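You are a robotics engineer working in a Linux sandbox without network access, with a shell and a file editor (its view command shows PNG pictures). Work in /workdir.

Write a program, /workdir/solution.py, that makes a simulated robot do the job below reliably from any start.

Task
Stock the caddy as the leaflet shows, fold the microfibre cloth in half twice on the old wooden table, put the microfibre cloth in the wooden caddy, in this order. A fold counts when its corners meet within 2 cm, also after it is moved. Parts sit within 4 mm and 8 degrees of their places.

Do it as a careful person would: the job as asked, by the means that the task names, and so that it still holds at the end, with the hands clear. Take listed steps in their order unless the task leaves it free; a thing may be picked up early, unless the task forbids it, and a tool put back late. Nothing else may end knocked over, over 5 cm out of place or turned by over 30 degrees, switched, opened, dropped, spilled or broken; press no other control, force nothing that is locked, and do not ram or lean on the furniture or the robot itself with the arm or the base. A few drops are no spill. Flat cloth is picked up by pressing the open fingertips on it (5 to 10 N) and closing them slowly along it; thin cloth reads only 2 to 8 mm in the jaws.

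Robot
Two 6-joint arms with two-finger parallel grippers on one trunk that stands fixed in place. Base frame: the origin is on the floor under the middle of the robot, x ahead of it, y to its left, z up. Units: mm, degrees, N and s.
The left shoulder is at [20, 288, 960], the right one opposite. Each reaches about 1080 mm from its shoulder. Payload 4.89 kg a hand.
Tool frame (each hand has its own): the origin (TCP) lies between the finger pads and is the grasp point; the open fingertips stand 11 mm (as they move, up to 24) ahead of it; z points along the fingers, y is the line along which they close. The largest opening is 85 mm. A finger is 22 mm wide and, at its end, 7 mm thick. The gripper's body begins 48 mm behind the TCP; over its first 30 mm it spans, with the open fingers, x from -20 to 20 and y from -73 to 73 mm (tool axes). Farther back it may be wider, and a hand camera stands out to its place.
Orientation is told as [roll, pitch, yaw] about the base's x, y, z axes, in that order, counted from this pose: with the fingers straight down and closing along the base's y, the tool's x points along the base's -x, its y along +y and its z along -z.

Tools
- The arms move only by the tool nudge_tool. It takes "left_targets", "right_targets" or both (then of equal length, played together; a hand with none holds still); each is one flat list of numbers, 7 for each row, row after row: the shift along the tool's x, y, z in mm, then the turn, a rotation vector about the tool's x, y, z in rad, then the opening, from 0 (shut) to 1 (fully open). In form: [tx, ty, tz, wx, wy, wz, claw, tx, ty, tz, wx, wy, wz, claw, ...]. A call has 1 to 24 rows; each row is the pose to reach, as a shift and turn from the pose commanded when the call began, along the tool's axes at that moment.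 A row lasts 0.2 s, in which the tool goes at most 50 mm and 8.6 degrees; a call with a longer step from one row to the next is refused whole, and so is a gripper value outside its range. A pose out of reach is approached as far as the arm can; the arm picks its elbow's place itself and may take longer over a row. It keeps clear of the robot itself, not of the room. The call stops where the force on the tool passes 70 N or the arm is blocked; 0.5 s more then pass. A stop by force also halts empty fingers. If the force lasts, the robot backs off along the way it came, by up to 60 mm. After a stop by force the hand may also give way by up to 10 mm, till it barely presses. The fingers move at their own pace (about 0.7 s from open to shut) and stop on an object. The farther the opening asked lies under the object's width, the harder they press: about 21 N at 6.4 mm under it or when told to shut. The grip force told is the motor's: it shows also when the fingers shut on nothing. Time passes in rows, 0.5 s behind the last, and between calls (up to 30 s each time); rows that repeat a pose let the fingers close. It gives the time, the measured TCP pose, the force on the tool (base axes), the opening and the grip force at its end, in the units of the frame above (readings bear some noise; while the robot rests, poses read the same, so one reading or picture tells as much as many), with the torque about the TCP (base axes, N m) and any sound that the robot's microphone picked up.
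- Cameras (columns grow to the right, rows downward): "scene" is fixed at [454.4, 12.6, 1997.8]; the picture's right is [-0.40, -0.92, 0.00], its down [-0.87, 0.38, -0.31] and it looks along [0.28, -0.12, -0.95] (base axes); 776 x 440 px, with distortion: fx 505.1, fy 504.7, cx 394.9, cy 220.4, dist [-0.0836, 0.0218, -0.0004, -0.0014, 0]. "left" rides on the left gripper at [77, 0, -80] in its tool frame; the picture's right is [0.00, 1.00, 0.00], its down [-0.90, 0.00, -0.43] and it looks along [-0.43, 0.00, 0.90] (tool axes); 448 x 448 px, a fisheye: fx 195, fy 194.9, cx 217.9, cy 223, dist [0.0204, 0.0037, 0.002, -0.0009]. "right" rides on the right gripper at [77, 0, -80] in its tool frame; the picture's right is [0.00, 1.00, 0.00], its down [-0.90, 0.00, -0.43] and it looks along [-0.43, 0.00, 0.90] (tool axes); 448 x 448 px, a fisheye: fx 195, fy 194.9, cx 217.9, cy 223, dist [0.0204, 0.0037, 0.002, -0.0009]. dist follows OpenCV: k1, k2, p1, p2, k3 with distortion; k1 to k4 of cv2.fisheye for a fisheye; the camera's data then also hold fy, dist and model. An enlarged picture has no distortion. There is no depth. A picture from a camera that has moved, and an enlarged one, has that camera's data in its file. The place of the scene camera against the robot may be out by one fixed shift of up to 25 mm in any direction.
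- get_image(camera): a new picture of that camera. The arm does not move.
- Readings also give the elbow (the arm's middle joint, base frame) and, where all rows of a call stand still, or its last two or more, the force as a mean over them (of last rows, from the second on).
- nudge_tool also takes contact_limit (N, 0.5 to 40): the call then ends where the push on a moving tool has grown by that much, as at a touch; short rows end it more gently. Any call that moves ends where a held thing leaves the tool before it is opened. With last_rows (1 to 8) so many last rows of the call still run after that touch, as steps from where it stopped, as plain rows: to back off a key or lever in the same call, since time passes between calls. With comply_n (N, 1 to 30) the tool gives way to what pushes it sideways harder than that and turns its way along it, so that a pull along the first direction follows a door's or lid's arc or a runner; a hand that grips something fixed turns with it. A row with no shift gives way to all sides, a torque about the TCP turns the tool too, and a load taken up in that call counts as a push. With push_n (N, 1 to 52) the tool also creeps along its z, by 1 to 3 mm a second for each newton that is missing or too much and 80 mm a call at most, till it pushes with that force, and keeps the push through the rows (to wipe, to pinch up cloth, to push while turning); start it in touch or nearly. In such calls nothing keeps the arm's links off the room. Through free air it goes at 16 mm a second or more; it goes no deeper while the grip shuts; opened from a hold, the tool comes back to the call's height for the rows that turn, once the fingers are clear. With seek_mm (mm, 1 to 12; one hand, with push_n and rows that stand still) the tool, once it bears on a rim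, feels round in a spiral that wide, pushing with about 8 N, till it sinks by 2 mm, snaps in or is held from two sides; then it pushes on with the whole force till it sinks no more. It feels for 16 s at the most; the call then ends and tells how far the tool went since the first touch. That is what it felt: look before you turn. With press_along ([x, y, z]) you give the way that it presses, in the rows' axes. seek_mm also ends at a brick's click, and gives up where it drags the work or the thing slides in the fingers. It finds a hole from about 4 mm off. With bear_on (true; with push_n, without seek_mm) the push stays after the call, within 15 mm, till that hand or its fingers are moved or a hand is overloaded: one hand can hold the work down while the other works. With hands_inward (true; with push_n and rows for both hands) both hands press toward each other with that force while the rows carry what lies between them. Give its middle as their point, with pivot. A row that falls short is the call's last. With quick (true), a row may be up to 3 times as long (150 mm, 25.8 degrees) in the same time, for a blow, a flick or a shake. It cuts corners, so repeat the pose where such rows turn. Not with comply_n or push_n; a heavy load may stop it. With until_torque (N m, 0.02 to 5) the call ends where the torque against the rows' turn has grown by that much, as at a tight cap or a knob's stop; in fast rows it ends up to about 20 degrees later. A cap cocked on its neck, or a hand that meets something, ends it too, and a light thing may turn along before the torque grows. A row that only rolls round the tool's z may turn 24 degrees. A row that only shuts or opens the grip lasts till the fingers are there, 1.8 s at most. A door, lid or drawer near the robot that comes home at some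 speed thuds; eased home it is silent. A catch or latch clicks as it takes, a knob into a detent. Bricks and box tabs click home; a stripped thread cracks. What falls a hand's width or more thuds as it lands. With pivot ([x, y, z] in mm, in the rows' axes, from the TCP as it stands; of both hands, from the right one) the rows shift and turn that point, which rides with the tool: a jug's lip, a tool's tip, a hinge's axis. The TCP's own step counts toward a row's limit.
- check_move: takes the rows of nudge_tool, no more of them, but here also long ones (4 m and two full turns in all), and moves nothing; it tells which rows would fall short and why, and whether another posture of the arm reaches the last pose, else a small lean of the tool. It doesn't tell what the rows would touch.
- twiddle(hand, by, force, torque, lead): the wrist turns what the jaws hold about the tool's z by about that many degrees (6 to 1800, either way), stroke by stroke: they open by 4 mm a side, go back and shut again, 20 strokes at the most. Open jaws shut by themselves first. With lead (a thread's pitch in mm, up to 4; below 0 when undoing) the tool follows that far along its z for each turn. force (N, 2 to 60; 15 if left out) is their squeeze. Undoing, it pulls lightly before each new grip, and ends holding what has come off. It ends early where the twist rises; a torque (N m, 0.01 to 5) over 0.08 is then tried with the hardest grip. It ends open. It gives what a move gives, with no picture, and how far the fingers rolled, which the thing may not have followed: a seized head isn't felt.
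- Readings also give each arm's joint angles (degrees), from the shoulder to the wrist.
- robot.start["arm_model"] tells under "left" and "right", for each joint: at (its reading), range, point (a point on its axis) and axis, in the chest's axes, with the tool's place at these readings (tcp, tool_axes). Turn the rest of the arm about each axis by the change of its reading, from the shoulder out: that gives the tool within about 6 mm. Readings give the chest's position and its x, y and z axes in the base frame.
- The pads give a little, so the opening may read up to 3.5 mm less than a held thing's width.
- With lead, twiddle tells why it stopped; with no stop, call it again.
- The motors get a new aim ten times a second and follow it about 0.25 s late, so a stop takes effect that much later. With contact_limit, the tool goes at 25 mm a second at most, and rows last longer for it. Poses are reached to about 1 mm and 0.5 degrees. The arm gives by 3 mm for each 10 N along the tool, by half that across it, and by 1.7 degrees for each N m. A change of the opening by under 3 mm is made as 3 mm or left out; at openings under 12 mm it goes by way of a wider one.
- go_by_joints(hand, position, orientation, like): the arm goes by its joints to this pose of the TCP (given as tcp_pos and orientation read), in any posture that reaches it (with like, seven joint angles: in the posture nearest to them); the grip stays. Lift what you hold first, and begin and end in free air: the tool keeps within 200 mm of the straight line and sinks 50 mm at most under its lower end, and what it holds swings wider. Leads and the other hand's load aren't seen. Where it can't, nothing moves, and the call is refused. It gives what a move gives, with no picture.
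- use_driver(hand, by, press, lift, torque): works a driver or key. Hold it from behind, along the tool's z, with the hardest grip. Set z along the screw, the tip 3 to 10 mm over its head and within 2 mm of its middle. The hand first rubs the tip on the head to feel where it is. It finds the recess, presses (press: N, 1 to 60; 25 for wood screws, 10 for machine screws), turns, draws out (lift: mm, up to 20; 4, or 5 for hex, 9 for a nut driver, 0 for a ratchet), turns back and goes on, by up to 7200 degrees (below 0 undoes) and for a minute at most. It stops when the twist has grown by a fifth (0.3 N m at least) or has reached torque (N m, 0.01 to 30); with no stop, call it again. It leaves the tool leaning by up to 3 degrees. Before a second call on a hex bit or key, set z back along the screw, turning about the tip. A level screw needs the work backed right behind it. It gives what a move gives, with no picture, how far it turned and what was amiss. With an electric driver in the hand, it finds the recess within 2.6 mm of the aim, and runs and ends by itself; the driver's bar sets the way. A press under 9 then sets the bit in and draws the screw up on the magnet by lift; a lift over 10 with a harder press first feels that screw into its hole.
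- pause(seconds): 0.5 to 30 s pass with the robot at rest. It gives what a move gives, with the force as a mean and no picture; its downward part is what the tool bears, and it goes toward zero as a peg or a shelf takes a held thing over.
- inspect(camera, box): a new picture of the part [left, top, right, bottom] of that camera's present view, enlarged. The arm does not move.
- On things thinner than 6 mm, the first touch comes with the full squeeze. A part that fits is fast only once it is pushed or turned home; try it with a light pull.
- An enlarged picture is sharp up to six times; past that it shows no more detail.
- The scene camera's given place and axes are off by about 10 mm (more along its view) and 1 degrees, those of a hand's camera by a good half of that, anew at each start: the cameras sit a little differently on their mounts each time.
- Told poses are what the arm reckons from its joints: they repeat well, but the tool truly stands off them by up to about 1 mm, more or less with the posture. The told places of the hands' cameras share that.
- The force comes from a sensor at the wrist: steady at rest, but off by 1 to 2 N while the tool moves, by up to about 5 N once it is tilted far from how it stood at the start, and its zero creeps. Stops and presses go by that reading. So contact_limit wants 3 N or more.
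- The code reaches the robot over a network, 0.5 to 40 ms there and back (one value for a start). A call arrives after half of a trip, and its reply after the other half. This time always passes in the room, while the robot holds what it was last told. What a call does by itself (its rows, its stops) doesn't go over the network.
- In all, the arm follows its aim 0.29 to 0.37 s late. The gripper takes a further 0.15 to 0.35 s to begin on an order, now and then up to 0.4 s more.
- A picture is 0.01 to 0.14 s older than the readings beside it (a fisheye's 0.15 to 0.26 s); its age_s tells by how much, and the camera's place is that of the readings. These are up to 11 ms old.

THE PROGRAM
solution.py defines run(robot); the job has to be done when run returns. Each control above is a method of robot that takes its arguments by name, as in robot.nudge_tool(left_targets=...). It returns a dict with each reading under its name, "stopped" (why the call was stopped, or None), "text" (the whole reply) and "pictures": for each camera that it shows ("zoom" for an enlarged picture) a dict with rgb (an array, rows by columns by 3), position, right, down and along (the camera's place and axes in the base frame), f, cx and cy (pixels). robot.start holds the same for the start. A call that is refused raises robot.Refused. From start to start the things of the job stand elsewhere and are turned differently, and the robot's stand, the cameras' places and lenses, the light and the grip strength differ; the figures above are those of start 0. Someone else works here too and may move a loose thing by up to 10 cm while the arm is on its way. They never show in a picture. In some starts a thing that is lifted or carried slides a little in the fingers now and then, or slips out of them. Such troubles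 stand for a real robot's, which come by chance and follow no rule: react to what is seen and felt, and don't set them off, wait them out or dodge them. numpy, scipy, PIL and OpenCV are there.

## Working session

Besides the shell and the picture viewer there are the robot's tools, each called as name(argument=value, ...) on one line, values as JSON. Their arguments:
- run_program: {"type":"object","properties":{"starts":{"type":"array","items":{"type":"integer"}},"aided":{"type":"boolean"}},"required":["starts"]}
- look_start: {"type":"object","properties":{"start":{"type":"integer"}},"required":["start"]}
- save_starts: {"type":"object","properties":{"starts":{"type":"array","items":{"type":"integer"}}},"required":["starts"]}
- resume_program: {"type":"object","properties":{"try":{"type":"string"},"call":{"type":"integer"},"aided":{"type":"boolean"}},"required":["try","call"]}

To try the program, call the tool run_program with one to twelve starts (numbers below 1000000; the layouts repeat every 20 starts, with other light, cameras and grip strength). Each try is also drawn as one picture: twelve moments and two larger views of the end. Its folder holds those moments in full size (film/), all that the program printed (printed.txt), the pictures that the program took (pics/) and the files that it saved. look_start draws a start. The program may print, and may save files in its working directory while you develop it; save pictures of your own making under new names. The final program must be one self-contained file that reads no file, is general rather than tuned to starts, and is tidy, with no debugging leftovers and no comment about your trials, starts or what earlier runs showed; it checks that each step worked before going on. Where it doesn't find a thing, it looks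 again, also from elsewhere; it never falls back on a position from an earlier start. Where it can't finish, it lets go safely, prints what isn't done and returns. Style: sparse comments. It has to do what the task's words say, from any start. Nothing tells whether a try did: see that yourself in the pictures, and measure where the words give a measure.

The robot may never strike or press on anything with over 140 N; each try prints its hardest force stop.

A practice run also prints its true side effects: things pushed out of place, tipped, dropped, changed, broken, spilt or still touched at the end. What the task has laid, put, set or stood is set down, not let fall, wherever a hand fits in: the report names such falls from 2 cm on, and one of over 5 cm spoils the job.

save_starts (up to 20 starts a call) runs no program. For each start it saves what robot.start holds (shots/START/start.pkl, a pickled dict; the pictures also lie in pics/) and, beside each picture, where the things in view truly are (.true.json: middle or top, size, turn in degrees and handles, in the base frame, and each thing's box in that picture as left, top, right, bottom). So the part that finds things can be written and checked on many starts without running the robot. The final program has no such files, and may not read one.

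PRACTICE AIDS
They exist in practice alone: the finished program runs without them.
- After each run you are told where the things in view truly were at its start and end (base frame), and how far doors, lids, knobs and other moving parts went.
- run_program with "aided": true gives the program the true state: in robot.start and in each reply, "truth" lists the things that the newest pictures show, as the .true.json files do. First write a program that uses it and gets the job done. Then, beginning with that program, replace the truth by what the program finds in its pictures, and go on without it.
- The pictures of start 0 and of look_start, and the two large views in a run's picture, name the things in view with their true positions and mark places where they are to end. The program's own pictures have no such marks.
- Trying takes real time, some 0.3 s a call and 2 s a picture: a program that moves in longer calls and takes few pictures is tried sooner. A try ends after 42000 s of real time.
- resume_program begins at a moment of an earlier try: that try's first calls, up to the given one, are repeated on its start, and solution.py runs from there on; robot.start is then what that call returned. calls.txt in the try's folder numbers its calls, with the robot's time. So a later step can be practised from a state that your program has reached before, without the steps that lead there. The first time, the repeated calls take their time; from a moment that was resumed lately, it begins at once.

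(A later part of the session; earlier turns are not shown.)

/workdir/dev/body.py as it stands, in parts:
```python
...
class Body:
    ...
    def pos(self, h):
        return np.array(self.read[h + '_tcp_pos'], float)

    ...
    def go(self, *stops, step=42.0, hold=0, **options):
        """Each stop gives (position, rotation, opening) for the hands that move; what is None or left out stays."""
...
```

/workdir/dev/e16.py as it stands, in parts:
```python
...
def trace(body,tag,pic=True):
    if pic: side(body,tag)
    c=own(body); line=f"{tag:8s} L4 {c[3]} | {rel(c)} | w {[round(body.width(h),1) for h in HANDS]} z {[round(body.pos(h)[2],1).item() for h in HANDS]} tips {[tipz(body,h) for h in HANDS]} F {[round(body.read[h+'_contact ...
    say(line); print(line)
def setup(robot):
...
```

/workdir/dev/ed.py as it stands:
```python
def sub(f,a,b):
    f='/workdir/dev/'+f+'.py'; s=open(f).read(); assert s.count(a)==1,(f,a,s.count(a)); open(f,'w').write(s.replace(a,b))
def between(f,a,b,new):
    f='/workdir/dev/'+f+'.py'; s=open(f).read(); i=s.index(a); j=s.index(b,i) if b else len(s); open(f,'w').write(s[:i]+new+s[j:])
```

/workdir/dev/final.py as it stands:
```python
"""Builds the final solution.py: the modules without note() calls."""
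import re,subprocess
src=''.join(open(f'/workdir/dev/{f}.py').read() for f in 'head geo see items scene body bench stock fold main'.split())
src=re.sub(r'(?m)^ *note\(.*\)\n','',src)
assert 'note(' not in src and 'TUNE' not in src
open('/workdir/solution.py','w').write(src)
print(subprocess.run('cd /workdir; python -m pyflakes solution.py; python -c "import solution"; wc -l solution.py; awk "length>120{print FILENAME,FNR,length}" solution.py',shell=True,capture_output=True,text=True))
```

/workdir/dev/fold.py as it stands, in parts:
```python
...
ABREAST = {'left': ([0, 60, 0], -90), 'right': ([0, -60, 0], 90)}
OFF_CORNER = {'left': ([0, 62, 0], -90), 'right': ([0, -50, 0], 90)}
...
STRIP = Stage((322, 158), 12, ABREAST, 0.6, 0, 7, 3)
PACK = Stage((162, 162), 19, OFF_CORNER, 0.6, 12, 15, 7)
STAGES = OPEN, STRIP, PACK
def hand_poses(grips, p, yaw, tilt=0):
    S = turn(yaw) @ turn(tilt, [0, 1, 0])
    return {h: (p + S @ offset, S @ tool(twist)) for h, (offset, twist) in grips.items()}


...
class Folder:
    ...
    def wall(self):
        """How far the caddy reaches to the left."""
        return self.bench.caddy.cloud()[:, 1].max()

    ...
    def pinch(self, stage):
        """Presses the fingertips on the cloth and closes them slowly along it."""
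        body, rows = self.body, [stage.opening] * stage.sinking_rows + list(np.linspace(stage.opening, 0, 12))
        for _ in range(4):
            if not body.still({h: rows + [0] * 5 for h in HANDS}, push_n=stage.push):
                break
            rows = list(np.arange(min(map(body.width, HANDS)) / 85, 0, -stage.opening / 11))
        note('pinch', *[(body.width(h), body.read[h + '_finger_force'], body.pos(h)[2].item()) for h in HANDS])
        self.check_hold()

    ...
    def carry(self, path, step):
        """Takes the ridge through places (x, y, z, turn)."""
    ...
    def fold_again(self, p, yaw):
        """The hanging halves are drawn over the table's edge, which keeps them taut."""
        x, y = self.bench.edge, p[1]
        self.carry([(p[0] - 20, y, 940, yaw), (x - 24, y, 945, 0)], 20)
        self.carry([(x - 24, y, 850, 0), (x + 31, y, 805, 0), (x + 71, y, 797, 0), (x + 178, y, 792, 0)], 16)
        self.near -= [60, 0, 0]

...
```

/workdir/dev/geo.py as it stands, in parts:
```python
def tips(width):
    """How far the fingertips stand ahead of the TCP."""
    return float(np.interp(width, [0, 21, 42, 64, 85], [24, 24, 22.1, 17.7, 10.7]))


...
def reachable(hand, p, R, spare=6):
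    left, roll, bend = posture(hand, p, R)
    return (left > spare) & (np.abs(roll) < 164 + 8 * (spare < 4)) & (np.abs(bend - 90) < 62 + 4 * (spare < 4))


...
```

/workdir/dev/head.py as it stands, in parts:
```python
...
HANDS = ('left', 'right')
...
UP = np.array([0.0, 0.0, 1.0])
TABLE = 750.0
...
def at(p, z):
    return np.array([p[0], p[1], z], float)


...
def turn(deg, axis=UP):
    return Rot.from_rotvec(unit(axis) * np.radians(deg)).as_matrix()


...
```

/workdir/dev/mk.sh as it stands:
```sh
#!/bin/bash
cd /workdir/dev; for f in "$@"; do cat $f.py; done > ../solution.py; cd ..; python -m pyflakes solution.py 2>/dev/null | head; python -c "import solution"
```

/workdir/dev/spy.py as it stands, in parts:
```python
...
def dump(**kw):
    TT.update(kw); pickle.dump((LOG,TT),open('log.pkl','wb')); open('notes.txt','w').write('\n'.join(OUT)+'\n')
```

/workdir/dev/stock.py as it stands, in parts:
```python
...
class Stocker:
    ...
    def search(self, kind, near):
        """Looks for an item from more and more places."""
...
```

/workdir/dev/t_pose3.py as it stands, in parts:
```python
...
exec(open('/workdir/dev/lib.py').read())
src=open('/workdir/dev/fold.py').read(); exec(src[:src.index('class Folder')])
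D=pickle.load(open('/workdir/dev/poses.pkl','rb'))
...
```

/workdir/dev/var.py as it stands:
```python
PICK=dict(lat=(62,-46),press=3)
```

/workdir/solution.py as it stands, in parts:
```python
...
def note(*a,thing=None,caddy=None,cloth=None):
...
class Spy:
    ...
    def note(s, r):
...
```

```bash
cd /workdir && grep -h TRIAL runs/038_start*/notes.txt; echo; cat runs/038_start245/notes.txt | tail -40; tail -12 runs/038_start245/calls.txt | cut -c1-400
```

```text
 71   165 TRIAL P 0 0 [15, 12] [782, 781] hang [12 11 14] | 5,-6 -3,2 -8,3 > 2,-9 -2,-2 -10,3 D [-3 -3]
 92   209 TRIAL P 0 1 [15, 12] [782, 782] hang [17 12 18] | 2,-9 -2,-2 -10,3 > 2,-14 0,-7 -12,3 D [ 0 -5]
112   250 TRIAL P 0 2 [16, 13] [782, 781] hang [13 11 19] | 2,-14 0,-7 -12,3 > 1,-15 0,-7 -12,4 D [-1 -1]
133   295 TRIAL P 0 3 [15, 12] [782, 782] hang [16 11 19] | 1,-15 0,-7 -12,4 > 5,-18 2,-11 -10,3 D [ 4 -3]
 71   174 TRIAL P 1 0 [14, 13] [781, 780] hang [15 14 16] | -3,6 -6,9 -9,1 > -3,5 -5,8 -12,2 D [ 0 -1]
 91   218 TRIAL P 1 1 [14, 14] [782, 781] hang [16 14 17] | -3,5 -5,8 -12,2 > -2,4 -4,8 -13,3 D [ 1 -1]
111   260 TRIAL P 1 2 [13, 13] [782, 781] hang [12 11 16] | -2,4 -4,8 -13,3 > -1,3 -2,6 -13,4 D [ 1 -1]
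131   302 TRIAL P 1 3 [13, 14] [782, 781] hang [12 11 18] | -1,3 -2,6 -13,4 > -1,3 -3,6 -15,4 D [0 0]
 71   170 TRIAL P 2 0 [16, 15] [781, 782] hang [15 11 15] | -4,13 -6,18 -11,5 > -5,11 -6,17 -14,6 D [-1 -2]
 91   213 TRIAL P 2 1 [17, 15] [782, 782] hang [15 12 17] | -5,11 -6,17 -14,6 > -3,10 -4,16 -14,8 D [ 2 -1]
111   256 TRIAL P 2 2 [16, 14] [781, 782] hang [12 11 18] | -3,10 -4,16 -14,8 > -2,11 -4,17 -14,8 D [1 1]
131   298 TRIAL P 2 3 [17, 14] [782, 782] hang [11 10 19] | -2,11 -4,17 -14,8 > -3,10 -5,16 -16,9 D [-1 -1]
 71   163 TRIAL P 3 0 [18, 14] [781, 781] hang [12 14 15] | 3,1 -2,2 -9,-3 > 1,1 -2,2 -11,-1 D [-2  0]
 91   206 TRIAL P 3 1 [18, 15] [781, 781] hang [14 14 18] | 1,1 -2,2 -11,-1 > 0,1 -3,1 -12,-1 D [-1  0]
111   246 TRIAL P 3 2 [16, 14] [781, 782] hang [15 13 18] | 0,1 -3,1 -12,-1 > -1,0 -2,0 -13,-1 D [-1 -1]
131   288 TRIAL P 3 3 [19, 15] [781, 782] hang [14 14 20] | -1,0 -2,0 -13,-1 > -3,0 -4,0 -14,0 D [-2  0]
 71   163 TRIAL P 4 0 [15, 12] [783, 782] hang [13 14 15] | 5,-4 -4,9 -9,3 > 2,-3 -4,10 -10,5 D [-3  1]
 91   205 TRIAL P 4 1 [15, 12] [783, 782] hang [15 13 14] | 2,-3 -4,10 -10,5 > -1,-2 -4,10 -10,5 D [-3  1]
111   244 TRIAL P 4 2 [15, 14] [783, 782] hang [21 15 19] | -1,-2 -4,10 -10,5 > -6,2 -5,12 -12,7 D [-5  4]
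131   286 TRIAL P 4 3 [15, 12] [783, 782] hang [23 17 18] | -6,2 -5,12 -12,7 > -9,4 -8,13 -12,7 D [-3  2]
 71   166 TRIAL P 6 0 [14, 13] [782, 782] hang [10 13 15] | 6,-4 -2,2 -8,-2 > 5,-4 -1,2 -10,-1 D [-1  0]
 91   207 TRIAL P 6 1 [12, 13] [782, 782] hang [14 12 16] | 5,-4 -1,2 -10,-1 > 2,-2 -1,2 -11,0 D [-3  2]
111   250 TRIAL P 6 2 [12, 13] [781, 782] hang [16 11 17] | 2,-2 -1,2 -11,0 > 2,-2 0,1 -11,1 D [0 0]
132   293 TRIAL P 6 3 [12, 13] [782, 781] hang [14 10 17] | 2,-2 0,1 -11,1 > 3,-4 2,-1 -11,1 D [ 1 -2]
 71   178 TRIAL P 7 0 [14, 13] [782, 782] hang [15 13 16] | 2,3 -3,9 -9,2 > -3,1 -5,7 -13,4 D [-5 -2]
 73   171 TRIAL P 8 0 [17, 13] [782, 781] hang [15 15 16] | 2,5 -4,6 -9,-2 > 1,4 -3,6 -11,1 D [-1 -1]
 93   214 TRIAL P 8 1 [18, 13] [782, 782] hang [16 15 18] | 1,4 -3,6 -11,1 > 0,1 -3,4 -12,0 D [-1 -3]
115   260 TRIAL P 8 2 [16, 13] [782, 782] hang [16 14 19] | 0,1 -3,4 -12,0 > 0,-2 -2,1 -13,0 D [ 0 -3]
135   302 TRIAL P 8 3 [15, 14] [782, 782] hang [17 14 21] | 0,-2 -2,1 -13,0 > 1,-4 -1,-1 -14,1 D [ 1 -2]
 71   176 TRIAL P 9 0 [12, 12] [782, 782] hang [11 15 16] | 6,-4 -3,4 -9,0 > 4,-3 -4,6 -9,0 D [-2  1]
 91   219 TRIAL P 9 1 [12, 12] [782, 782] hang [13 14 16] | 4,-3 -4,6 -9,0 > 1,0 -3,7 -11,2 D [-3  3]
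111   263 TRIAL P 9 2 [12, 12] [782, 782] hang [14 13 17] | 1,0 -3,7 -11,2 > 1,1 -2,6 -11,2 D [0 1]
131   307 TRIAL P 9 3 [12, 12] [781, 782] hang [15 13 19] | 1,1 -2,6 -11,2 > 1,1 -1,6 -13,4 D [0 0]
 71   166 TRIAL P 14 0 [16, 13] [783, 782] hang [12 13 13] | 4,-1 -3,10 -9,5 > 2,2 -4,13 -11,6 D [-2  3]
 82   190 TRIAL P 19 0 [12, 13] [782, 783] hang [ 9 11 16] | 7,-3 -1,3 -8,0 > 7,-5 1,2 -10,2 D [ 0 -2]

 14    26 locate cleaner can 6 380 0.81 [ 914.4 -332.8  806. ] tilt 0.00 err [2.4 1.2 0. ] 0
 14    26 locate oil bottle 6 380 0.60 [ 835.4 -378.7  801. ] tilt 0.00 err [1.4 0.3 0. ] 0
 14    26 locate torch 6 380 0.87 [ 756.4 -324.9  808.8] tilt 0.00 err [ 0.4  0.1 -0.2] 0
 14    26 locate brush 6 380 0.73 [ 729.7 -375.2  803.5] tilt 0.00 err [0.7 0.8 0.5] 0
 16    41 caddy 0.82 [ 679.1 -141.6    0.   780.3] err [1.1 1.4 0. ]
 16    41 cloth 1.00 [675.4 227.2 758. ] 0.30 [318.4 317.6 317.1 318. ] 1.00 
        seen 512,386 521,67 839,70 830,387 
        true 518,63,753 832,389,753 509,386,754 841,66,754 max461
 18    43 caddy 0.86 [ 679.4 -141.5    0.   780.3] err [1.4 1.5 0. ]
 18    43 cloth 1.00 [675.1 227.  758. ] 0.25 [316.7 316.7 316.4 316.9] 1.00 
        seen 512,385 521,68 838,70 829,386 
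        true 518,63,753 832,389,753 509,386,754 841,66,754 max461
 23    52 in place 92 1.00
 24    64 pinch (5.1, 13.9, 777.1) (4.7, 20.8, 777.4)
 35    86 caddy 0.81 [ 679.3 -141.6   -0.   780.3] err [ 1.3  1.4 -0. ]
 35    86 cloth 1.00 [656.8 190.  758. ] -0.26 [156.9 324.  155.7 325.1] 1.02 
        seen 499,269 490,112 814,112 824,267 
        true 486,108,753 806,112,753 493,110,759 813,108,760 max327
 40    97 in place 84 0.98
 41   107 pinch (10.1, 20.0, 780.7) (9.4, 20.2, 779.8)
 53   133 caddy 0.76 [ 679.2 -141.1    0.1  780.3] err [1.2 1.9 0.1]
 53   133 cloth 1.00 [553.2 187.7 758. ] -2.21 [158.3 164.8 159.3 158.3] 1.05 
        seen 474,270 471,112 636,105 632,264 
        true 483,107,753 475,116,757 469,110,761 478,109,769 max14
 58   145 in place 49 0.96
 59   151 pinch (14.0, 20.2, 781.6) (37.4, 18.7, 776.9)
 59   151 Traceback (most recent call last):
  File "solution.py", line 1598, in run
    p,yaw=f.take(cloth,VAR[name]); w=[round(body.width(h)) for h in HANDS]; z=[round(body.pos(h)[2]) for h in HANDS]; side(body,'post')
          ~~~~~~^^^^^^^^^^^^^^^^^
  File "solution.py", line 1432, in take
    self.pinch(stage)
    ~~~~~~~~~~^^^^^^^
  File "solution.py", line 1443, in pinch
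    self.check_hold()
    ~~~~~~~~~~~~~~~^^
  File "solution.py", line 1447, in check_hold
    raise Retry('the fingers do not hold the cloth')
<run_path>.Retry: the fingers do not hold the cloth

49 124.4 s nudge_tool
50 125.9 s nudge_tool
51 129.1 s nudge_tool
52 132.6 s nudge_tool
53 132.6 s get_image
54 133.7 s get_image
55 137.2 s nudge_tool
56 140.6 s nudge_tool
57 142.5 s nudge_tool
58 144.6 s nudge_tool
59 144.6 s get_image
60 151.0 s nudge_tool
```

View /workdir/runs/038_start245/film.png

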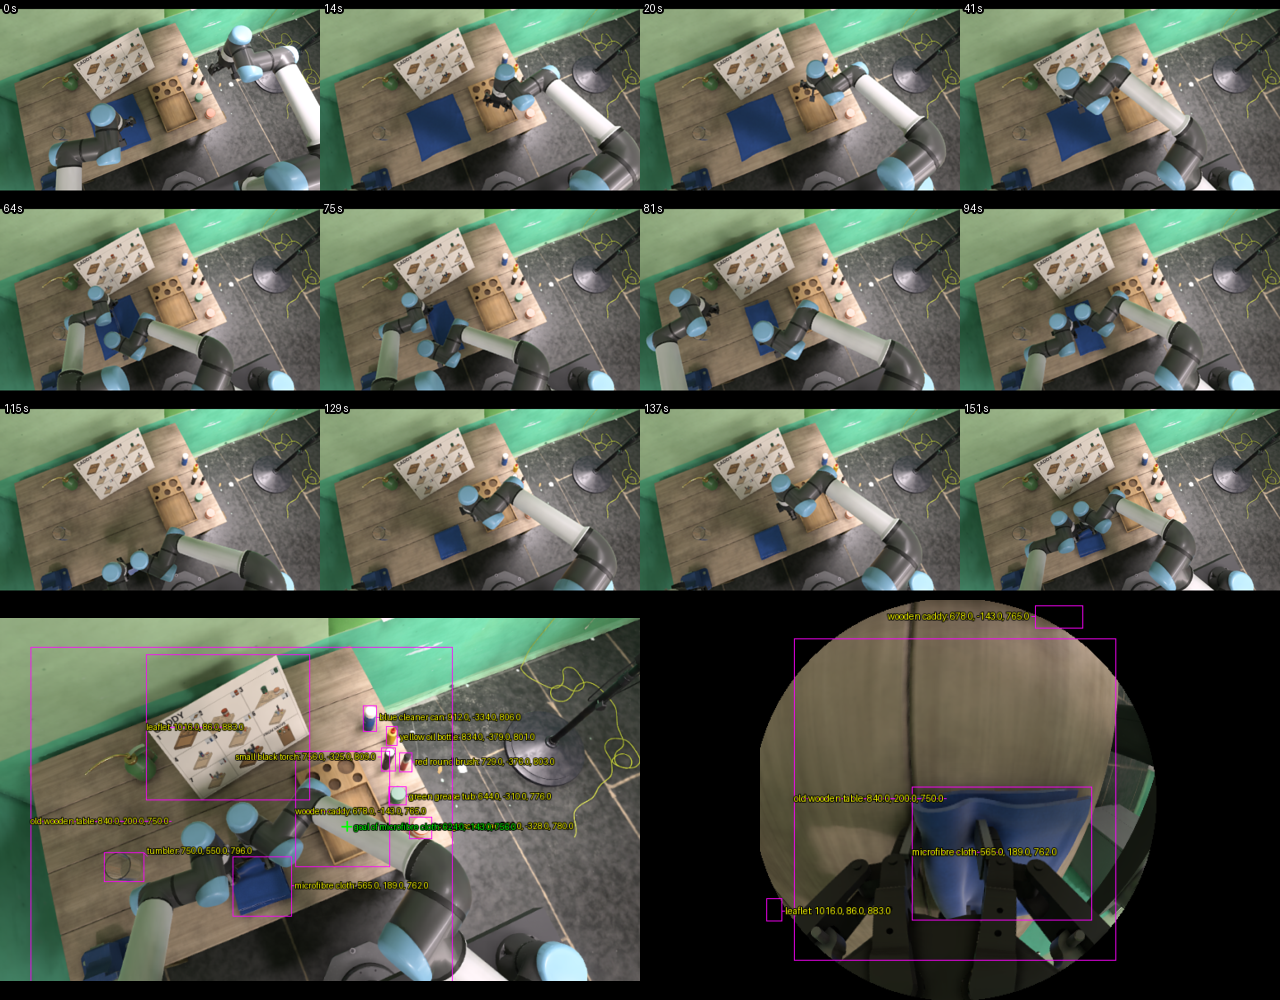

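```bash
cd /workdir && grep -hE "drag|RETRY|pinch|cloth [01]" runs/038_start259/notes.txt runs/038_start247/notes.txt runs/038_start254/notes.txt; cat dev/spy.py; ls runs/038_start245 runs/038_start245/pics; cat dev/e16.py dev/var0.py dev/v.sh
```

```text
 16    41 cloth 1.00 [768.9 275.4 758. ] -12.42 [319.4 317.7 318.  317.2] 1.00 
 18    43 cloth 1.00 [768.6 275.1 758. ] -12.29 [318.3 318.5 316.8 317.5] 1.00 
 18    43 drag left [640.  201.1 775.5] [-25.4 -14.6   0. ]
 25    58 RETRY the cloth lay out of reach
 27    60 cloth 1.00 [744.7 261.5 758. ] -12.44 [319.8 317.5 316.7 317.4] 1.00 
 33    82 pinch (8.1, 17.1, 777.1) (8.1, 19.3, 777.4)
 44   104 cloth 1.00 [757.  189.8 758. ] -0.27 [157.4 326.1 154.3 325.1] 1.02 
 50   123 pinch (8.1, 37.5, 780.2) (8.5, 37.1, 779.9)
 62   148 cloth 1.00 [655.2 190.7 758. ] -2.06 [157.  168.6 163.3 158.7] 1.04 
 68   166 pinch (11.8, 36.2, 781.9) (12.6, 35.7, 782.6)
 82   190 cloth 1.00 [671.2 191.  758. ] -3.75 [154.4 168.2 165.1 160.8] 1.05 
 82   190 drag left [610.3 140.4 788.5] [-12.5 -10.5   0. ]
 16    43 cloth 1.00 [747.1 189.6 758. ] 4.66 [318.  316.3 315.4 316.5] 1.00 
 22    64 pinch (6.7, 19.0, 777.3) (7.7, 21.7, 777.4)
 33    85 cloth 1.00 [756.2 190.7 758. ] -0.65 [157.4 326.  154.2 325.2] 1.03 
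 39   107 pinch (11.5, 14.3, 780.3) (9.0, 23.5, 780.3)
 51   133 cloth 1.00 [653.4 191.2 758. ] -2.82 [161.3 165.9 161.2 157.2] 1.04 
 57   152 pinch (14.4, 20.5, 782.1) (13.1, 22.3, 781.5)
 71   178 cloth 1.00 [672.3 193.2 758. ] -3.70 [156.5 168.3 163.7 159. ] 1.04 
 71   178 drag left [613.3 141.3 788.5] [-16.1 -14.1   0. ]
 16    41 cloth 1.00 [789.1 118.  758. ] 10.09 [317.1 316.3 315.7 315.8] 1.00 
 22    58 pinch (4.8, 26.0, 777.2) (7.2, 26.1, 777.3)
 33    78 cloth 1.00 [755.3 190.4 758. ] -1.37 [156.9 321.4 154.9 325.1] 1.03 
 39    98 pinch (10.8, 23.7, 780.5) (8.8, 24.8, 780.3)
 51   124 cloth 1.00 [659.1 190.3 758. ] -2.10 [156.7 164.4 165.4 156.6] 1.05 
 57   141 pinch (16.4, 24.2, 782.8) (13.2, 23.4, 782.1)
 71   166 cloth 1.00 [673.1 192.8 758. ] -2.98 [157.3 166.2 165.6 153.2] 1.04 
 71   166 drag left [614.5 140.3 788.5] [-19.  -16.9   0. ]

# ---- development only ----
import pickle, time, traceback
np.set_printoptions(precision=1, suppress=True, linewidth=200)
LOG=[]; TT={}; TAG=['']; OUT=[]; CLOCK=[0]; NCALL=[0]
def say(*a):
    OUT.append(f'{NCALL[0]:3d} {CLOCK[0]:5.0f} '+' '.join(f'{x:.2f}' if isinstance(x,(float,np.floating)) else str(x) for x in a))
def true_of(kind):
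    return ([t for (n,top),t in TT.items() if not top and n.endswith(kind.name)]+[None])[0]
def corners():
    t=TT.get(('microfibre cloth',False))
    if not t: return ''
    c=np.array(t['own_corners']); c=c[np.argsort(c[:,2])]; D=np.linalg.norm((c[:,None]-c[None])[...,:2],axis=2)
    return ' '.join('%d,%d,%d'%tuple(q) for q in c)+' max%d'%D.max()
def note(*a,thing=None,caddy=None,cloth=None):
    a=list(a)
    if cloth is not None: a+=['\n        seen',' '.join('%d,%d'%tuple(q[:2].round()) for q in cloth.corners),'\n        true',corners()]
    if thing is not None:
        t=true_of(thing.kind); a+=[thing.middle,'tilt',round(float(np.degrees(np.arccos(np.clip(thing.axis[2],-1,1)))),1)]
        if t: a+=['err',thing.middle-t['centre'],t['tilt']]
    if caddy is not None:
        t=TT.get(('wooden caddy',False)); a+=[caddy]
        if t: a+=['err',caddy[:3]-[*t['centre'][:2],t['yaw']+90]]
    if LOG: LOG[-1].setdefault('notes',[]).append(list(map(str,a[:3]))); LOG[-1]['tag']=LOG[-1]['tag'] or ' '.join(map(str,a[:2]))
    say(*a)
class Spy:
    def __init__(s, robot):
        s.r=robot; s.start=robot.start; s.Refused=robot.Refused; s.last=dict(robot.start); s.note(robot.start)
    def note(s, r):
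        CLOCK[0]=r.get('clock',CLOCK[0])
        for t in r.get('truth') or []:
            k=t['name'],'top' in t; old=TT.get(k); TT[k]=t
            if old and 'cloth' not in t['name'] and 'centre' in t and old['centre'][2]<812 and t['centre'][2]<812 and np.linalg.norm(np.subtract(old['centre'],t['centre']))>4: say('   TRUTH moved',t['name'],old['centre'],t['centre'],t.get('tilt'))
        if 'clock' in r and 'right_tcp_pos' in r: s.last=r
        if r.get('stopped') and 'as much as was asked' not in r['stopped']: say('   STOP', r['stopped'][:110], r.get('right_tcp_pos'))
        for k in r:
            if 'heard' in k or 'reach' in k: say('   ', k, r[k])
    def __getattr__(s, name):
        def call(**kw):
            r=getattr(s.r,name)(**kw); NCALL[0]+=1; s.note(r)
            if name in('get_image','inspect'):
                L=s.last; o=L['right_orientation']
                LOG.append(dict(tag=TAG[0],t=L['clock'],n=NCALL[0],pic=next(iter(r['pictures'].values())),p=np.array(L['right_tcp_pos']),R=tool(o[2],o[1],o[0]),w=L['right_gripper_width'],truth=r.get('truth'),left=(L['left_tcp_pos'],L['left_orientation'])))
            return r
        return call
def dump(**kw):
    TT.update(kw); pickle.dump((LOG,TT),open('log.pkl','wb')); open('notes.txt','w').write('\n'.join(OUT)+'\n')
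runs/038_start245:
calls.txt
film
film.png
log.pkl
notes.txt
pics
printed.txt
solution.py

runs/038_start245/pics:
000_left.json
000_left.png
000_right.json
000_right.png
000_scene.json
000_scene.png
003_right.json
003_right.png
006_right.json
006_right.png
008_right.json
008_right.png
011_right.json
011_right.png
015_right.json
015_right.png
018_right.json
018_right.png
021_right.json
021_right.png
023_right.json
023_right.png
029_right.json
029_right.png
045_right.json
045_right.png
052_right.json
052_right.png
069_right.json
069_right.png
070_right.json
070_right.png
077_right.json
077_right.png
# resumed at the picture before the stow pinch
def own(body):
    for cam in ('right','left','scene'):
        t=[t for t in body.robot.r.get_image(camera=cam)['truth'] if 'cloth' in t['name']]
        if t: return np.array(t[0]['own_corners'])[[2,3,0,1]]
def rel(c): return ' '.join('%d,%d,%d'%tuple(q) for q in (c-c[3])[:3])
def side(body,tag,box=(150,175,300,325)):
    TAG[0]=tag; body.robot.inspect(camera='right',box=[float(v) for v in box]); TAG[0]=''
def tipz(body,h):
    w,R=body.width(h),body.rot(h); z=(body.pos(h)+tips(w)*R[:,2])[2]-TABLE; d=abs(R[2,1])*w/2
    return '%.1f/%.1f'%(z+d,z-d)
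def trace(body,tag,pic=True):
    if pic: side(body,tag)
    c=own(body); line=f"{tag:8s} L4 {c[3]} | {rel(c)} | w {[round(body.width(h),1) for h in HANDS]} z {[round(body.pos(h)[2],1).item() for h in HANDS]} tips {[tipz(body,h) for h in HANDS]} F {[round(body.read[h+'_contact_force'][2],1) for h in HANDS]}"
    say(line); print(line)
def setup(robot):
    r=robot.pause(seconds=0.5); im=robot.get_image(camera='right')
    robot=Spy(robot); robot.start=dict(r,pictures=im['pictures']); robot.last=r
    T={(t['name'],'top' in t):t for cam in ('scene','left','right') for t in robot.r.get_image(camera=cam)['truth']}
    bench=Bench(Body(robot)); c=T['wooden caddy',False]
    bench.caddy=Caddy([*c['centre'][:2],c['yaw']+90,RIM]); bench.edge=T['old wooden table',True]['top'][0]-401
    f=Folder(bench); f.grips=ABREAST; f.caddy_stays=lambda caddy:True
    body=bench.body
    _,q,yaw=min(ORIG,key=lambda o:np.linalg.norm(body.pos('right')-o[0]))
    p=at(q,790)+turn(yaw)@[0,60,0]; back=turn(yaw)@turn(12,[0,1,0])@UP
    return f,body,at(p-tips(51)*back+turn(yaw)@[22,0,0],TABLE),yaw
ORIG=[([626.67,178.16,1086.46],[622.58,125.94],2.08),([664.55,166.71,1087.81],[664.49,122.],.6),([698.52,152.84,1090.27],[717.91,123.2],.27),
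      ([628.32,179.31,1086.52],[625.04,123.7],1.27),([700.21,151.78,1089.59],[721.06,121.3],.08)]
def approach(f,poses,op):
    body=f.body
    body.go({h:(*leaned(h,at(q,980)+OUTWARD[h]*.6,R),op) for h,(q,R) in poses.items()},
            {h:leaned(h,at(q,880),R) for h,(q,R) in poses.items()},{h:(q+30*UP,R) for h,(q,R) in poses.items()},step=48)
    body.go(poses,hold=1,contact_limit=15); trace(body,'placed',False)
def traced_stow(f,p,yaw,pics=True):
    body=f.body; caddy=f.bench.caddy
    f.carry([(p[0]-60,p[1],945,yaw),(p[0]-110,p[1]-20,975,yaw)],20); trace(body,'lifted',pics)
    x=min((f.bench.edge-24-caddy.top[0])/caddy.frame[0,0],-205)
    for leg,step in (([(x,975)],25),([(x,870),(x+50,830)],18),([(-114,822)],18),([(-54,802),(-12,798)],12)):
        f.carry([(*caddy.point(s,0,z),caddy.pose[2]+1.5) for s,z in leg],step); trace(body,'at %d'%leg[-1][0],pics)
    body.still({h:[max(claw,body.claw[h]) for claw in (0.1,0.2,0.3,0.4,0.4,0.4)] for h in HANDS}); trace(body,'opened',pics)
    body.go({h:leaned(h,at(body.pos(h),920),body.rot(h)) for h in HANDS},step=25); trace(body,'end',False)
def run(robot):
    try:
        f,body,p,yaw=setup(robot)
        p,yaw=variant(f,body,p,yaw); trace(body,'post')
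        f.carry([(p[0]-60,p[1],945,yaw)],20); trace(body,'lifted')
    except Exception: print(traceback.format_exc()[-600:])
    dump()
def variant(f,body,spine,yaw):
    V=dict(op=.6,t0=12,t1=12,gap=3,push=7,press=8,rows=12,anchor=0,lat=(60,-60),sink=0); V.update(PICK); print(V)
    op,w0=V['op'],85*V['op']; grips={'left':([0,V['lat'][0],0],-90),'right':([0,V['lat'][1],0],90)}
    S=turn(yaw)@turn(V['t0'],[0,1,0])
    far=at(spine+turn(yaw)@[V['gap'],0,0],max(TABLE+6,TABLE+23-w0*np.sin(np.radians(V['t0']))))
    p=far-S[:,0]*w0/2+tips(w0)*S[:,2]
    approach(f,hand_poses(grips,p,yaw,V['t0']),op); f.grips=grips
    body.still({h:[op]*V['press'] for h in HANDS},push_n=V['push']); trace(body,'pressed',False)
    paths={}
    for h in HANDS:
        p0,R0=body.pos(h),body.rot(h); mid=p0+tips(w0)*R0[:,2]; path=[]
        for c in list(np.linspace(op,0,V['rows']))+[0]*5:
            w=max(85*c,12); t=(w0-w)/(w0-12); dt=t*(V['t1']-V['t0']); R=turn(dt,S[:,1])@R0
            m=mid-V['anchor']*at(S[:,0],0)*(w0-w)/2-V['sink']*t*UP
            path.append((m-tips(w0)*R[:,2],R,c))
        paths[h]=path
    st=body.play(paths,**({'push_n':V['push']} if not V.get('stiff') else {}))
    for _ in range(3):
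        if st: print('stop',st[:50]); st=body.still({h:list(np.arange(min(map(body.width,HANDS))/85,0,-op/11))+[0]*5 for h in HANDS},push_n=V['push'])
    return p,yaw
#!/bin/bash
cd /workdir; echo "PICK=dict($1)" > dev/var.py; dev/mk.sh head geo see items scene body bench stock fold spy e16 var0 var
```

```bash
cd /workdir && grep -h " pinch " runs/0{21,23,27,37,38}_start*/notes.txt | python -c "
import sys,re
import numpy as np
R=np.array([[float(v) for v in re.findall(r'-?\d+\.?\d*',l)][2:] for l in sys.stdin])
print(len(R)); m=R[:,[0,3]].max(1); print(np.sort(m)[-12:]); print(R[m>20])
print(np.sort(R[:,[1,4]].min(1))[:10])
"
```

```text
221
[17.7 18.  18.  18.  18.  18.1 18.3 18.3 18.5 18.8 19.2 37.4]
[[ 14.   20.2 781.6  37.4  18.7 776.9]]
[ 9.2 10.9 11.4 11.5 11.8 11.8 11.9 12.  12.4 12.7]
```

```bash
cd /workdir && cat > /tmp/reach.py <<'E'
import sys; sys.path.insert(0,'/workdir')
import numpy as np
src=''.join(open(f'/workdir/dev/{f}.py').read() for f in 'head geo see items scene body bench stock fold'.split())
exec(src)
for name,g in (('ABREAST',ABREAST),('OFF',OFF_CORNER)):
  for yaw in (-2,0,2):
    for y in (185,190,195,210):
        last=None
        for x in range(690,790):
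            p=np.array([x-22,y,0.]); back=turn(yaw)@turn(12,[0,1,0])@UP
            p=at(p,TABLE+20)+tips(51)*back
            poses=hand_poses(g,p,yaw,12)
            if all(reachable(h,q+40*UP,R,5) for h,(q,R) in poses.items()): last=x
        print(name,yaw,y,'max spine x',last)
E
python /tmp/reach.py
python - <<'E'
import re,glob
for f in sorted(glob.glob('/workdir/runs/0[23][1378]_start*/notes.txt')):
    L=open(f).read().split('\n')
    for i,l in enumerate(L):
        m=re.search(r'cloth 1.00 \[ *([\d.]+) +([\d.]+).*\] (-?[\d.]+) \[ *([\d.]+) +([\d.]+)',l)
        if m and float(m[4])<180 and float(m[5])<180:
            if float(m[1])>635: print(f[14:27],m[1],m[2],m[3],L[i+1].strip())
            break
E
```

```text
ABREAST -2 185 max spine x 760
ABREAST -2 190 max spine x 756
ABREAST -2 195 max spine x 753
ABREAST -2 210 max spine x 741
ABREAST 0 185 max spine x 756
ABREAST 0 190 max spine x 753
ABREAST 0 195 max spine x 749
ABREAST 0 210 max spine x 737
ABREAST 2 185 max spine x 753
ABREAST 2 190 max spine x 749
ABREAST 2 195 max spine x 745
ABREAST 2 210 max spine x 733
OFF -2 185 max spine x 752
OFF -2 190 max spine x 748
OFF -2 195 max spine x 745
OFF -2 210 max spine x 733
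OFF 0 185 max spine x 749
OFF 0 190 max spine x 745
OFF 0 195 max spine x 741
OFF 0 210 max spine x 729
OFF 2 185 max spine x 746
OFF 2 190 max spine x 742
OFF 2 195 max spine x 738
OFF 2 210 max spine x 726
021_start118/ 635.2 189. -1.04 seen 560,270 550,111 717,107 713,268
023_start207/ 676.7 190.5 -2.94 seen 601,272 592,118 758,105 757,268
023_start214/ 678.1 189.4 -3.43 seen 602,271 593,118 759,104 759,265
023_start219/ 679. 189.1 -2.34 seen 602,271 593,114 760,105 761,267
027_start307/ 657.9 186.8 -2.88 seen 584,270 571,111 738,101 739,264
037_start327/ 653.3 190.5 -3.29 seen 579,275 567,115 733,105 735,267
038_start247/ 653.4 191.2 -2.82 seen 576,276 569,115 735,107 733,268
038_start254/ 659.1 190.3 -2.10 seen 580,272 577,115 742,105 737,270
038_start259/ 655.2 190.7 -2.06 seen 578,272 569,115 737,106 737,269
```

```bash
cd /workdir && python - <<'E'
exec(open('dev/ed.py').read())
sub('fold',"OFF_CORNER, 0.6, 12, 15, 7)","OFF_CORNER, 0.6, 12, 9, 5)")
sub('fold',"""        x, y = self.bench.edge, p[1]
        self.carry([(p[0] - 20, y, 940, yaw), (x - 24, y, 945, 0)], 20)""","""        x, y = self.bench.edge, min(p[1], max(175, self.wall() + 160))
        self.carry([(p[0] - 20, p[1], 940, yaw), (x - 24, y, 945, 0)], 20)""")
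E
cat > dev/e18.py <<'E'
def run(robot):
    try:
        f,body,_,_=setup(robot); f.grips=OFF_CORNER; body.claw={h:0 for h in HANDS}
        trace(body,'start')
        for k in range(2):
            print(body.go({h:(body.pos(h)+3*UP,) for h in HANDS},step=2,hold=5)); trace(body,'up%d'%k)
        p=(body.pos('left')+body.pos('right'))/2
        print(body.go({h:(body.pos(h)+[-60,0,160],) for h in HANDS},step=20)); trace(body,'lifted')
    except Exception: print(traceback.format_exc()[-600:])
    dump()
E
dev/mk.sh head geo see items scene body bench stock fold spy e16 e18
```

```text
(no output)
```

resume_program(try="038_start245", call=60, aided=true)

```text
start 245: the program ran to its end; ended at 160 s after 16 calls; force stops 0; side effects: rag is still touched; picture: runs/039_start245/film.png
truly, at the start (base frame, mm): wooden caddy middle [678.0, -143.0, 765.0], turned -90.0 degrees; orange screw jar middle [522.0, -328.0, 780.0], turned 2.0 degrees; green grease tub middle [644.0, -310.0, 776.0], turned -93.0 degrees; blue cleaner can middle [912.0, -334.0, 806.0], turned 153.0 degrees; yellow oil bottle middle [834.0, -379.0, 801.0], turned -28.0 degrees; small black torch middle [756.0, -325.0, 809.0], turned -168.0 degrees; red round brush middle [729.0, -376.0, 803.0], turned -82.0 degrees; microfibre cloth middle [680.0, 223.0, 753.0], its own corners [[509.0, 386.0, 754.0], [518.0, 63.0, 753.0], [841.0, 66.0, 754.0], [832.0, 389.0, 753.0]], 100% lying open; old wooden table top [840.0, 200.0, 750.0], turned -90.0 degrees; wooden caddy top [624.0, -143.0, 756.0], turned -90.0 degrees
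truly, at the end (base frame, mm): wooden caddy middle [678.0, -143.0, 765.0], turned -90.0 degrees; orange screw jar middle [522.0, -328.0, 780.0], turned 2.0 degrees; green grease tub middle [644.0, -310.0, 776.0], turned -93.0 degrees; blue cleaner can middle [912.0, -334.0, 806.0], turned 153.0 degrees; yellow oil bottle middle [834.0, -379.0, 801.0], turned -28.0 degrees; small black torch middle [756.0, -325.0, 809.0], turned -168.0 degrees; red round brush middle [729.0, -376.0, 803.0], turned -82.0 degrees; microfibre cloth middle [545.0, 192.0, 876.0], its own corners [[547.0, 124.0, 790.0], [528.0, 118.0, 806.0], [565.0, 116.0, 792.0], [553.0, 123.0, 791.0]], 9% lying open; old wooden table top [840.0, 200.0, 750.0], turned -90.0 degrees; tumbler middle [750.0, 550.0, 796.0], turned -90.0 degrees
truly, parts that move: vice jaw slides from 0 (shut) to 80 (open) mm: 0 at the start, 0 to 0 on the way, 0 at the end; vice screw bar turns from 0 (shut) to 200 (open) degrees: 0 at the start, 0 to 0 on the way, 0 at the end
start    L4 [492. 111. 769.] | 1,-2,-16 -6,8,-11 -11,2,-7 | w [14.0, 37.4] z [781.8, 776.8] tips ['9.8/6.9', '8.4/1.0'] F [10.9, 3.5]
None
up0      L4 [495. 110. 769.] | 1,-2,-16 -7,8,-11 -12,2,-7 | w [13.3, 14.4] z [782.9, 780.8] tips ['10.8/8.0', '8.9/5.8'] F [5.0, 12.1]
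None
up1      L4 [495. 110. 769.] | 1,-2,-16 -7,8,-11 -11,1,-7 | w [13.3, 14.0] z [785.1, 781.6] tips ['13.0/10.2', '9.6/6.7'] F [2.2, 8.1]
None
lifted   L4 [529. 118. 806.] | 37,-2,-14 25,6,-15 19,6,-15 | w [12.9, 13.3] z [944.4, 938.2] tips ['172.2/169.6', '166.1/163.3'] F [-0.7, 0.1]
```

```bash
cd /workdir && grep -n "3 \* UP" dev/fold.py; python - <<'E'
exec(open('dev/ed.py').read())
s=open('dev/fold.py').read()
if 'stall' not in s:
    sub('fold',"""        note('pinch', *[""","""        # A fingertip that bears on the table can stall the jaws.
        if max(map(body.width, HANDS)) > 22:
            body.go({h: (body.pos(h) + 3 * UP,) for h in HANDS}, step=2, hold=5)
        note('pinch', *[""")
E
python dev/final.py && python dev/lint.py && cp solution.py bak/solution_040.py && cp dev/fold.py bak/fold_040.py && rm -f bak/solution_038.py bak/fold_038.py && diff bak/solution_028.py solution.py
```

```text
CompletedProcess(args='cd /workdir; python -m pyflakes solution.py; python -c "import solution"; wc -l solution.py; awk "length>120{print FILENAME,FNR,length}" solution.py', returncode=0, stdout='1539 solution.py\n', stderr='
python3.13: No module named pyflakes\n')
unused def run
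1306a1307
> OFF_CORNER = {'left': ([0, 62, 0], -90), 'right': ([0, -50, 0], 90)}
1308,1311c1309,1312
< Stage = namedtuple('Stage', 'size thickness grips opening tilt')
< OPEN = Stage((318, 318), 6, IN_LINE, 0.5, 0)
< STRIP = Stage((322, 158), 12, ABREAST, 0.6, 0)
< PACK = Stage((162, 162), 19, ABREAST, 0.6, 12)
---
> Stage = namedtuple('Stage', 'size thickness grips opening tilt push sinking_rows')
> OPEN = Stage((318, 318), 6, IN_LINE, 0.5, 0, 7, 3)
> STRIP = Stage((322, 158), 12, ABREAST, 0.6, 0, 7, 3)
> PACK = Stage((162, 162), 19, OFF_CORNER, 0.6, 12, 9, 5)
1415c1416
<         self.pinch(stage.opening)
---
>         self.pinch(stage)
1418c1419
<     def pinch(self, opening):
---
>     def pinch(self, stage):
1420c1421
<         body, rows = self.body, [opening] * 3 + list(np.linspace(opening, 0, 12))
---
>         body, rows = self.body, [stage.opening] * stage.sinking_rows + list(np.linspace(stage.opening, 0, 12))
1422c1423
<             if not body.still({h: rows + [0] * 5 for h in HANDS}, push_n=7):
---
>             if not body.still({h: rows + [0] * 5 for h in HANDS}, push_n=stage.push):
1424c1425,1428
<             rows = list(np.arange(min(map(body.width, HANDS)) / 85, 0, -opening / 11))
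---
>             rows = list(np.arange(min(map(body.width, HANDS)) / 85, 0, -stage.opening / 11))
>         # A fingertip that bears on the table can stall the jaws.
>         if max(map(body.width, HANDS)) > 22:
>             body.go({h: (body.pos(h) + 3 * UP,) for h in HANDS}, step=2, hold=5)
1470,1471c1474,1475
<         x, y = self.bench.edge, p[1]
<         self.carry([(p[0] - 20, y, 940, yaw), (x - 24, y, 945, 0)], 20)
---
>         x, y = self.bench.edge, min(p[1], max(175, self.wall() + 160))
>         self.carry([(p[0] - 20, p[1], 940, yaw), (x - 24, y, 945, 0)], 20)
```

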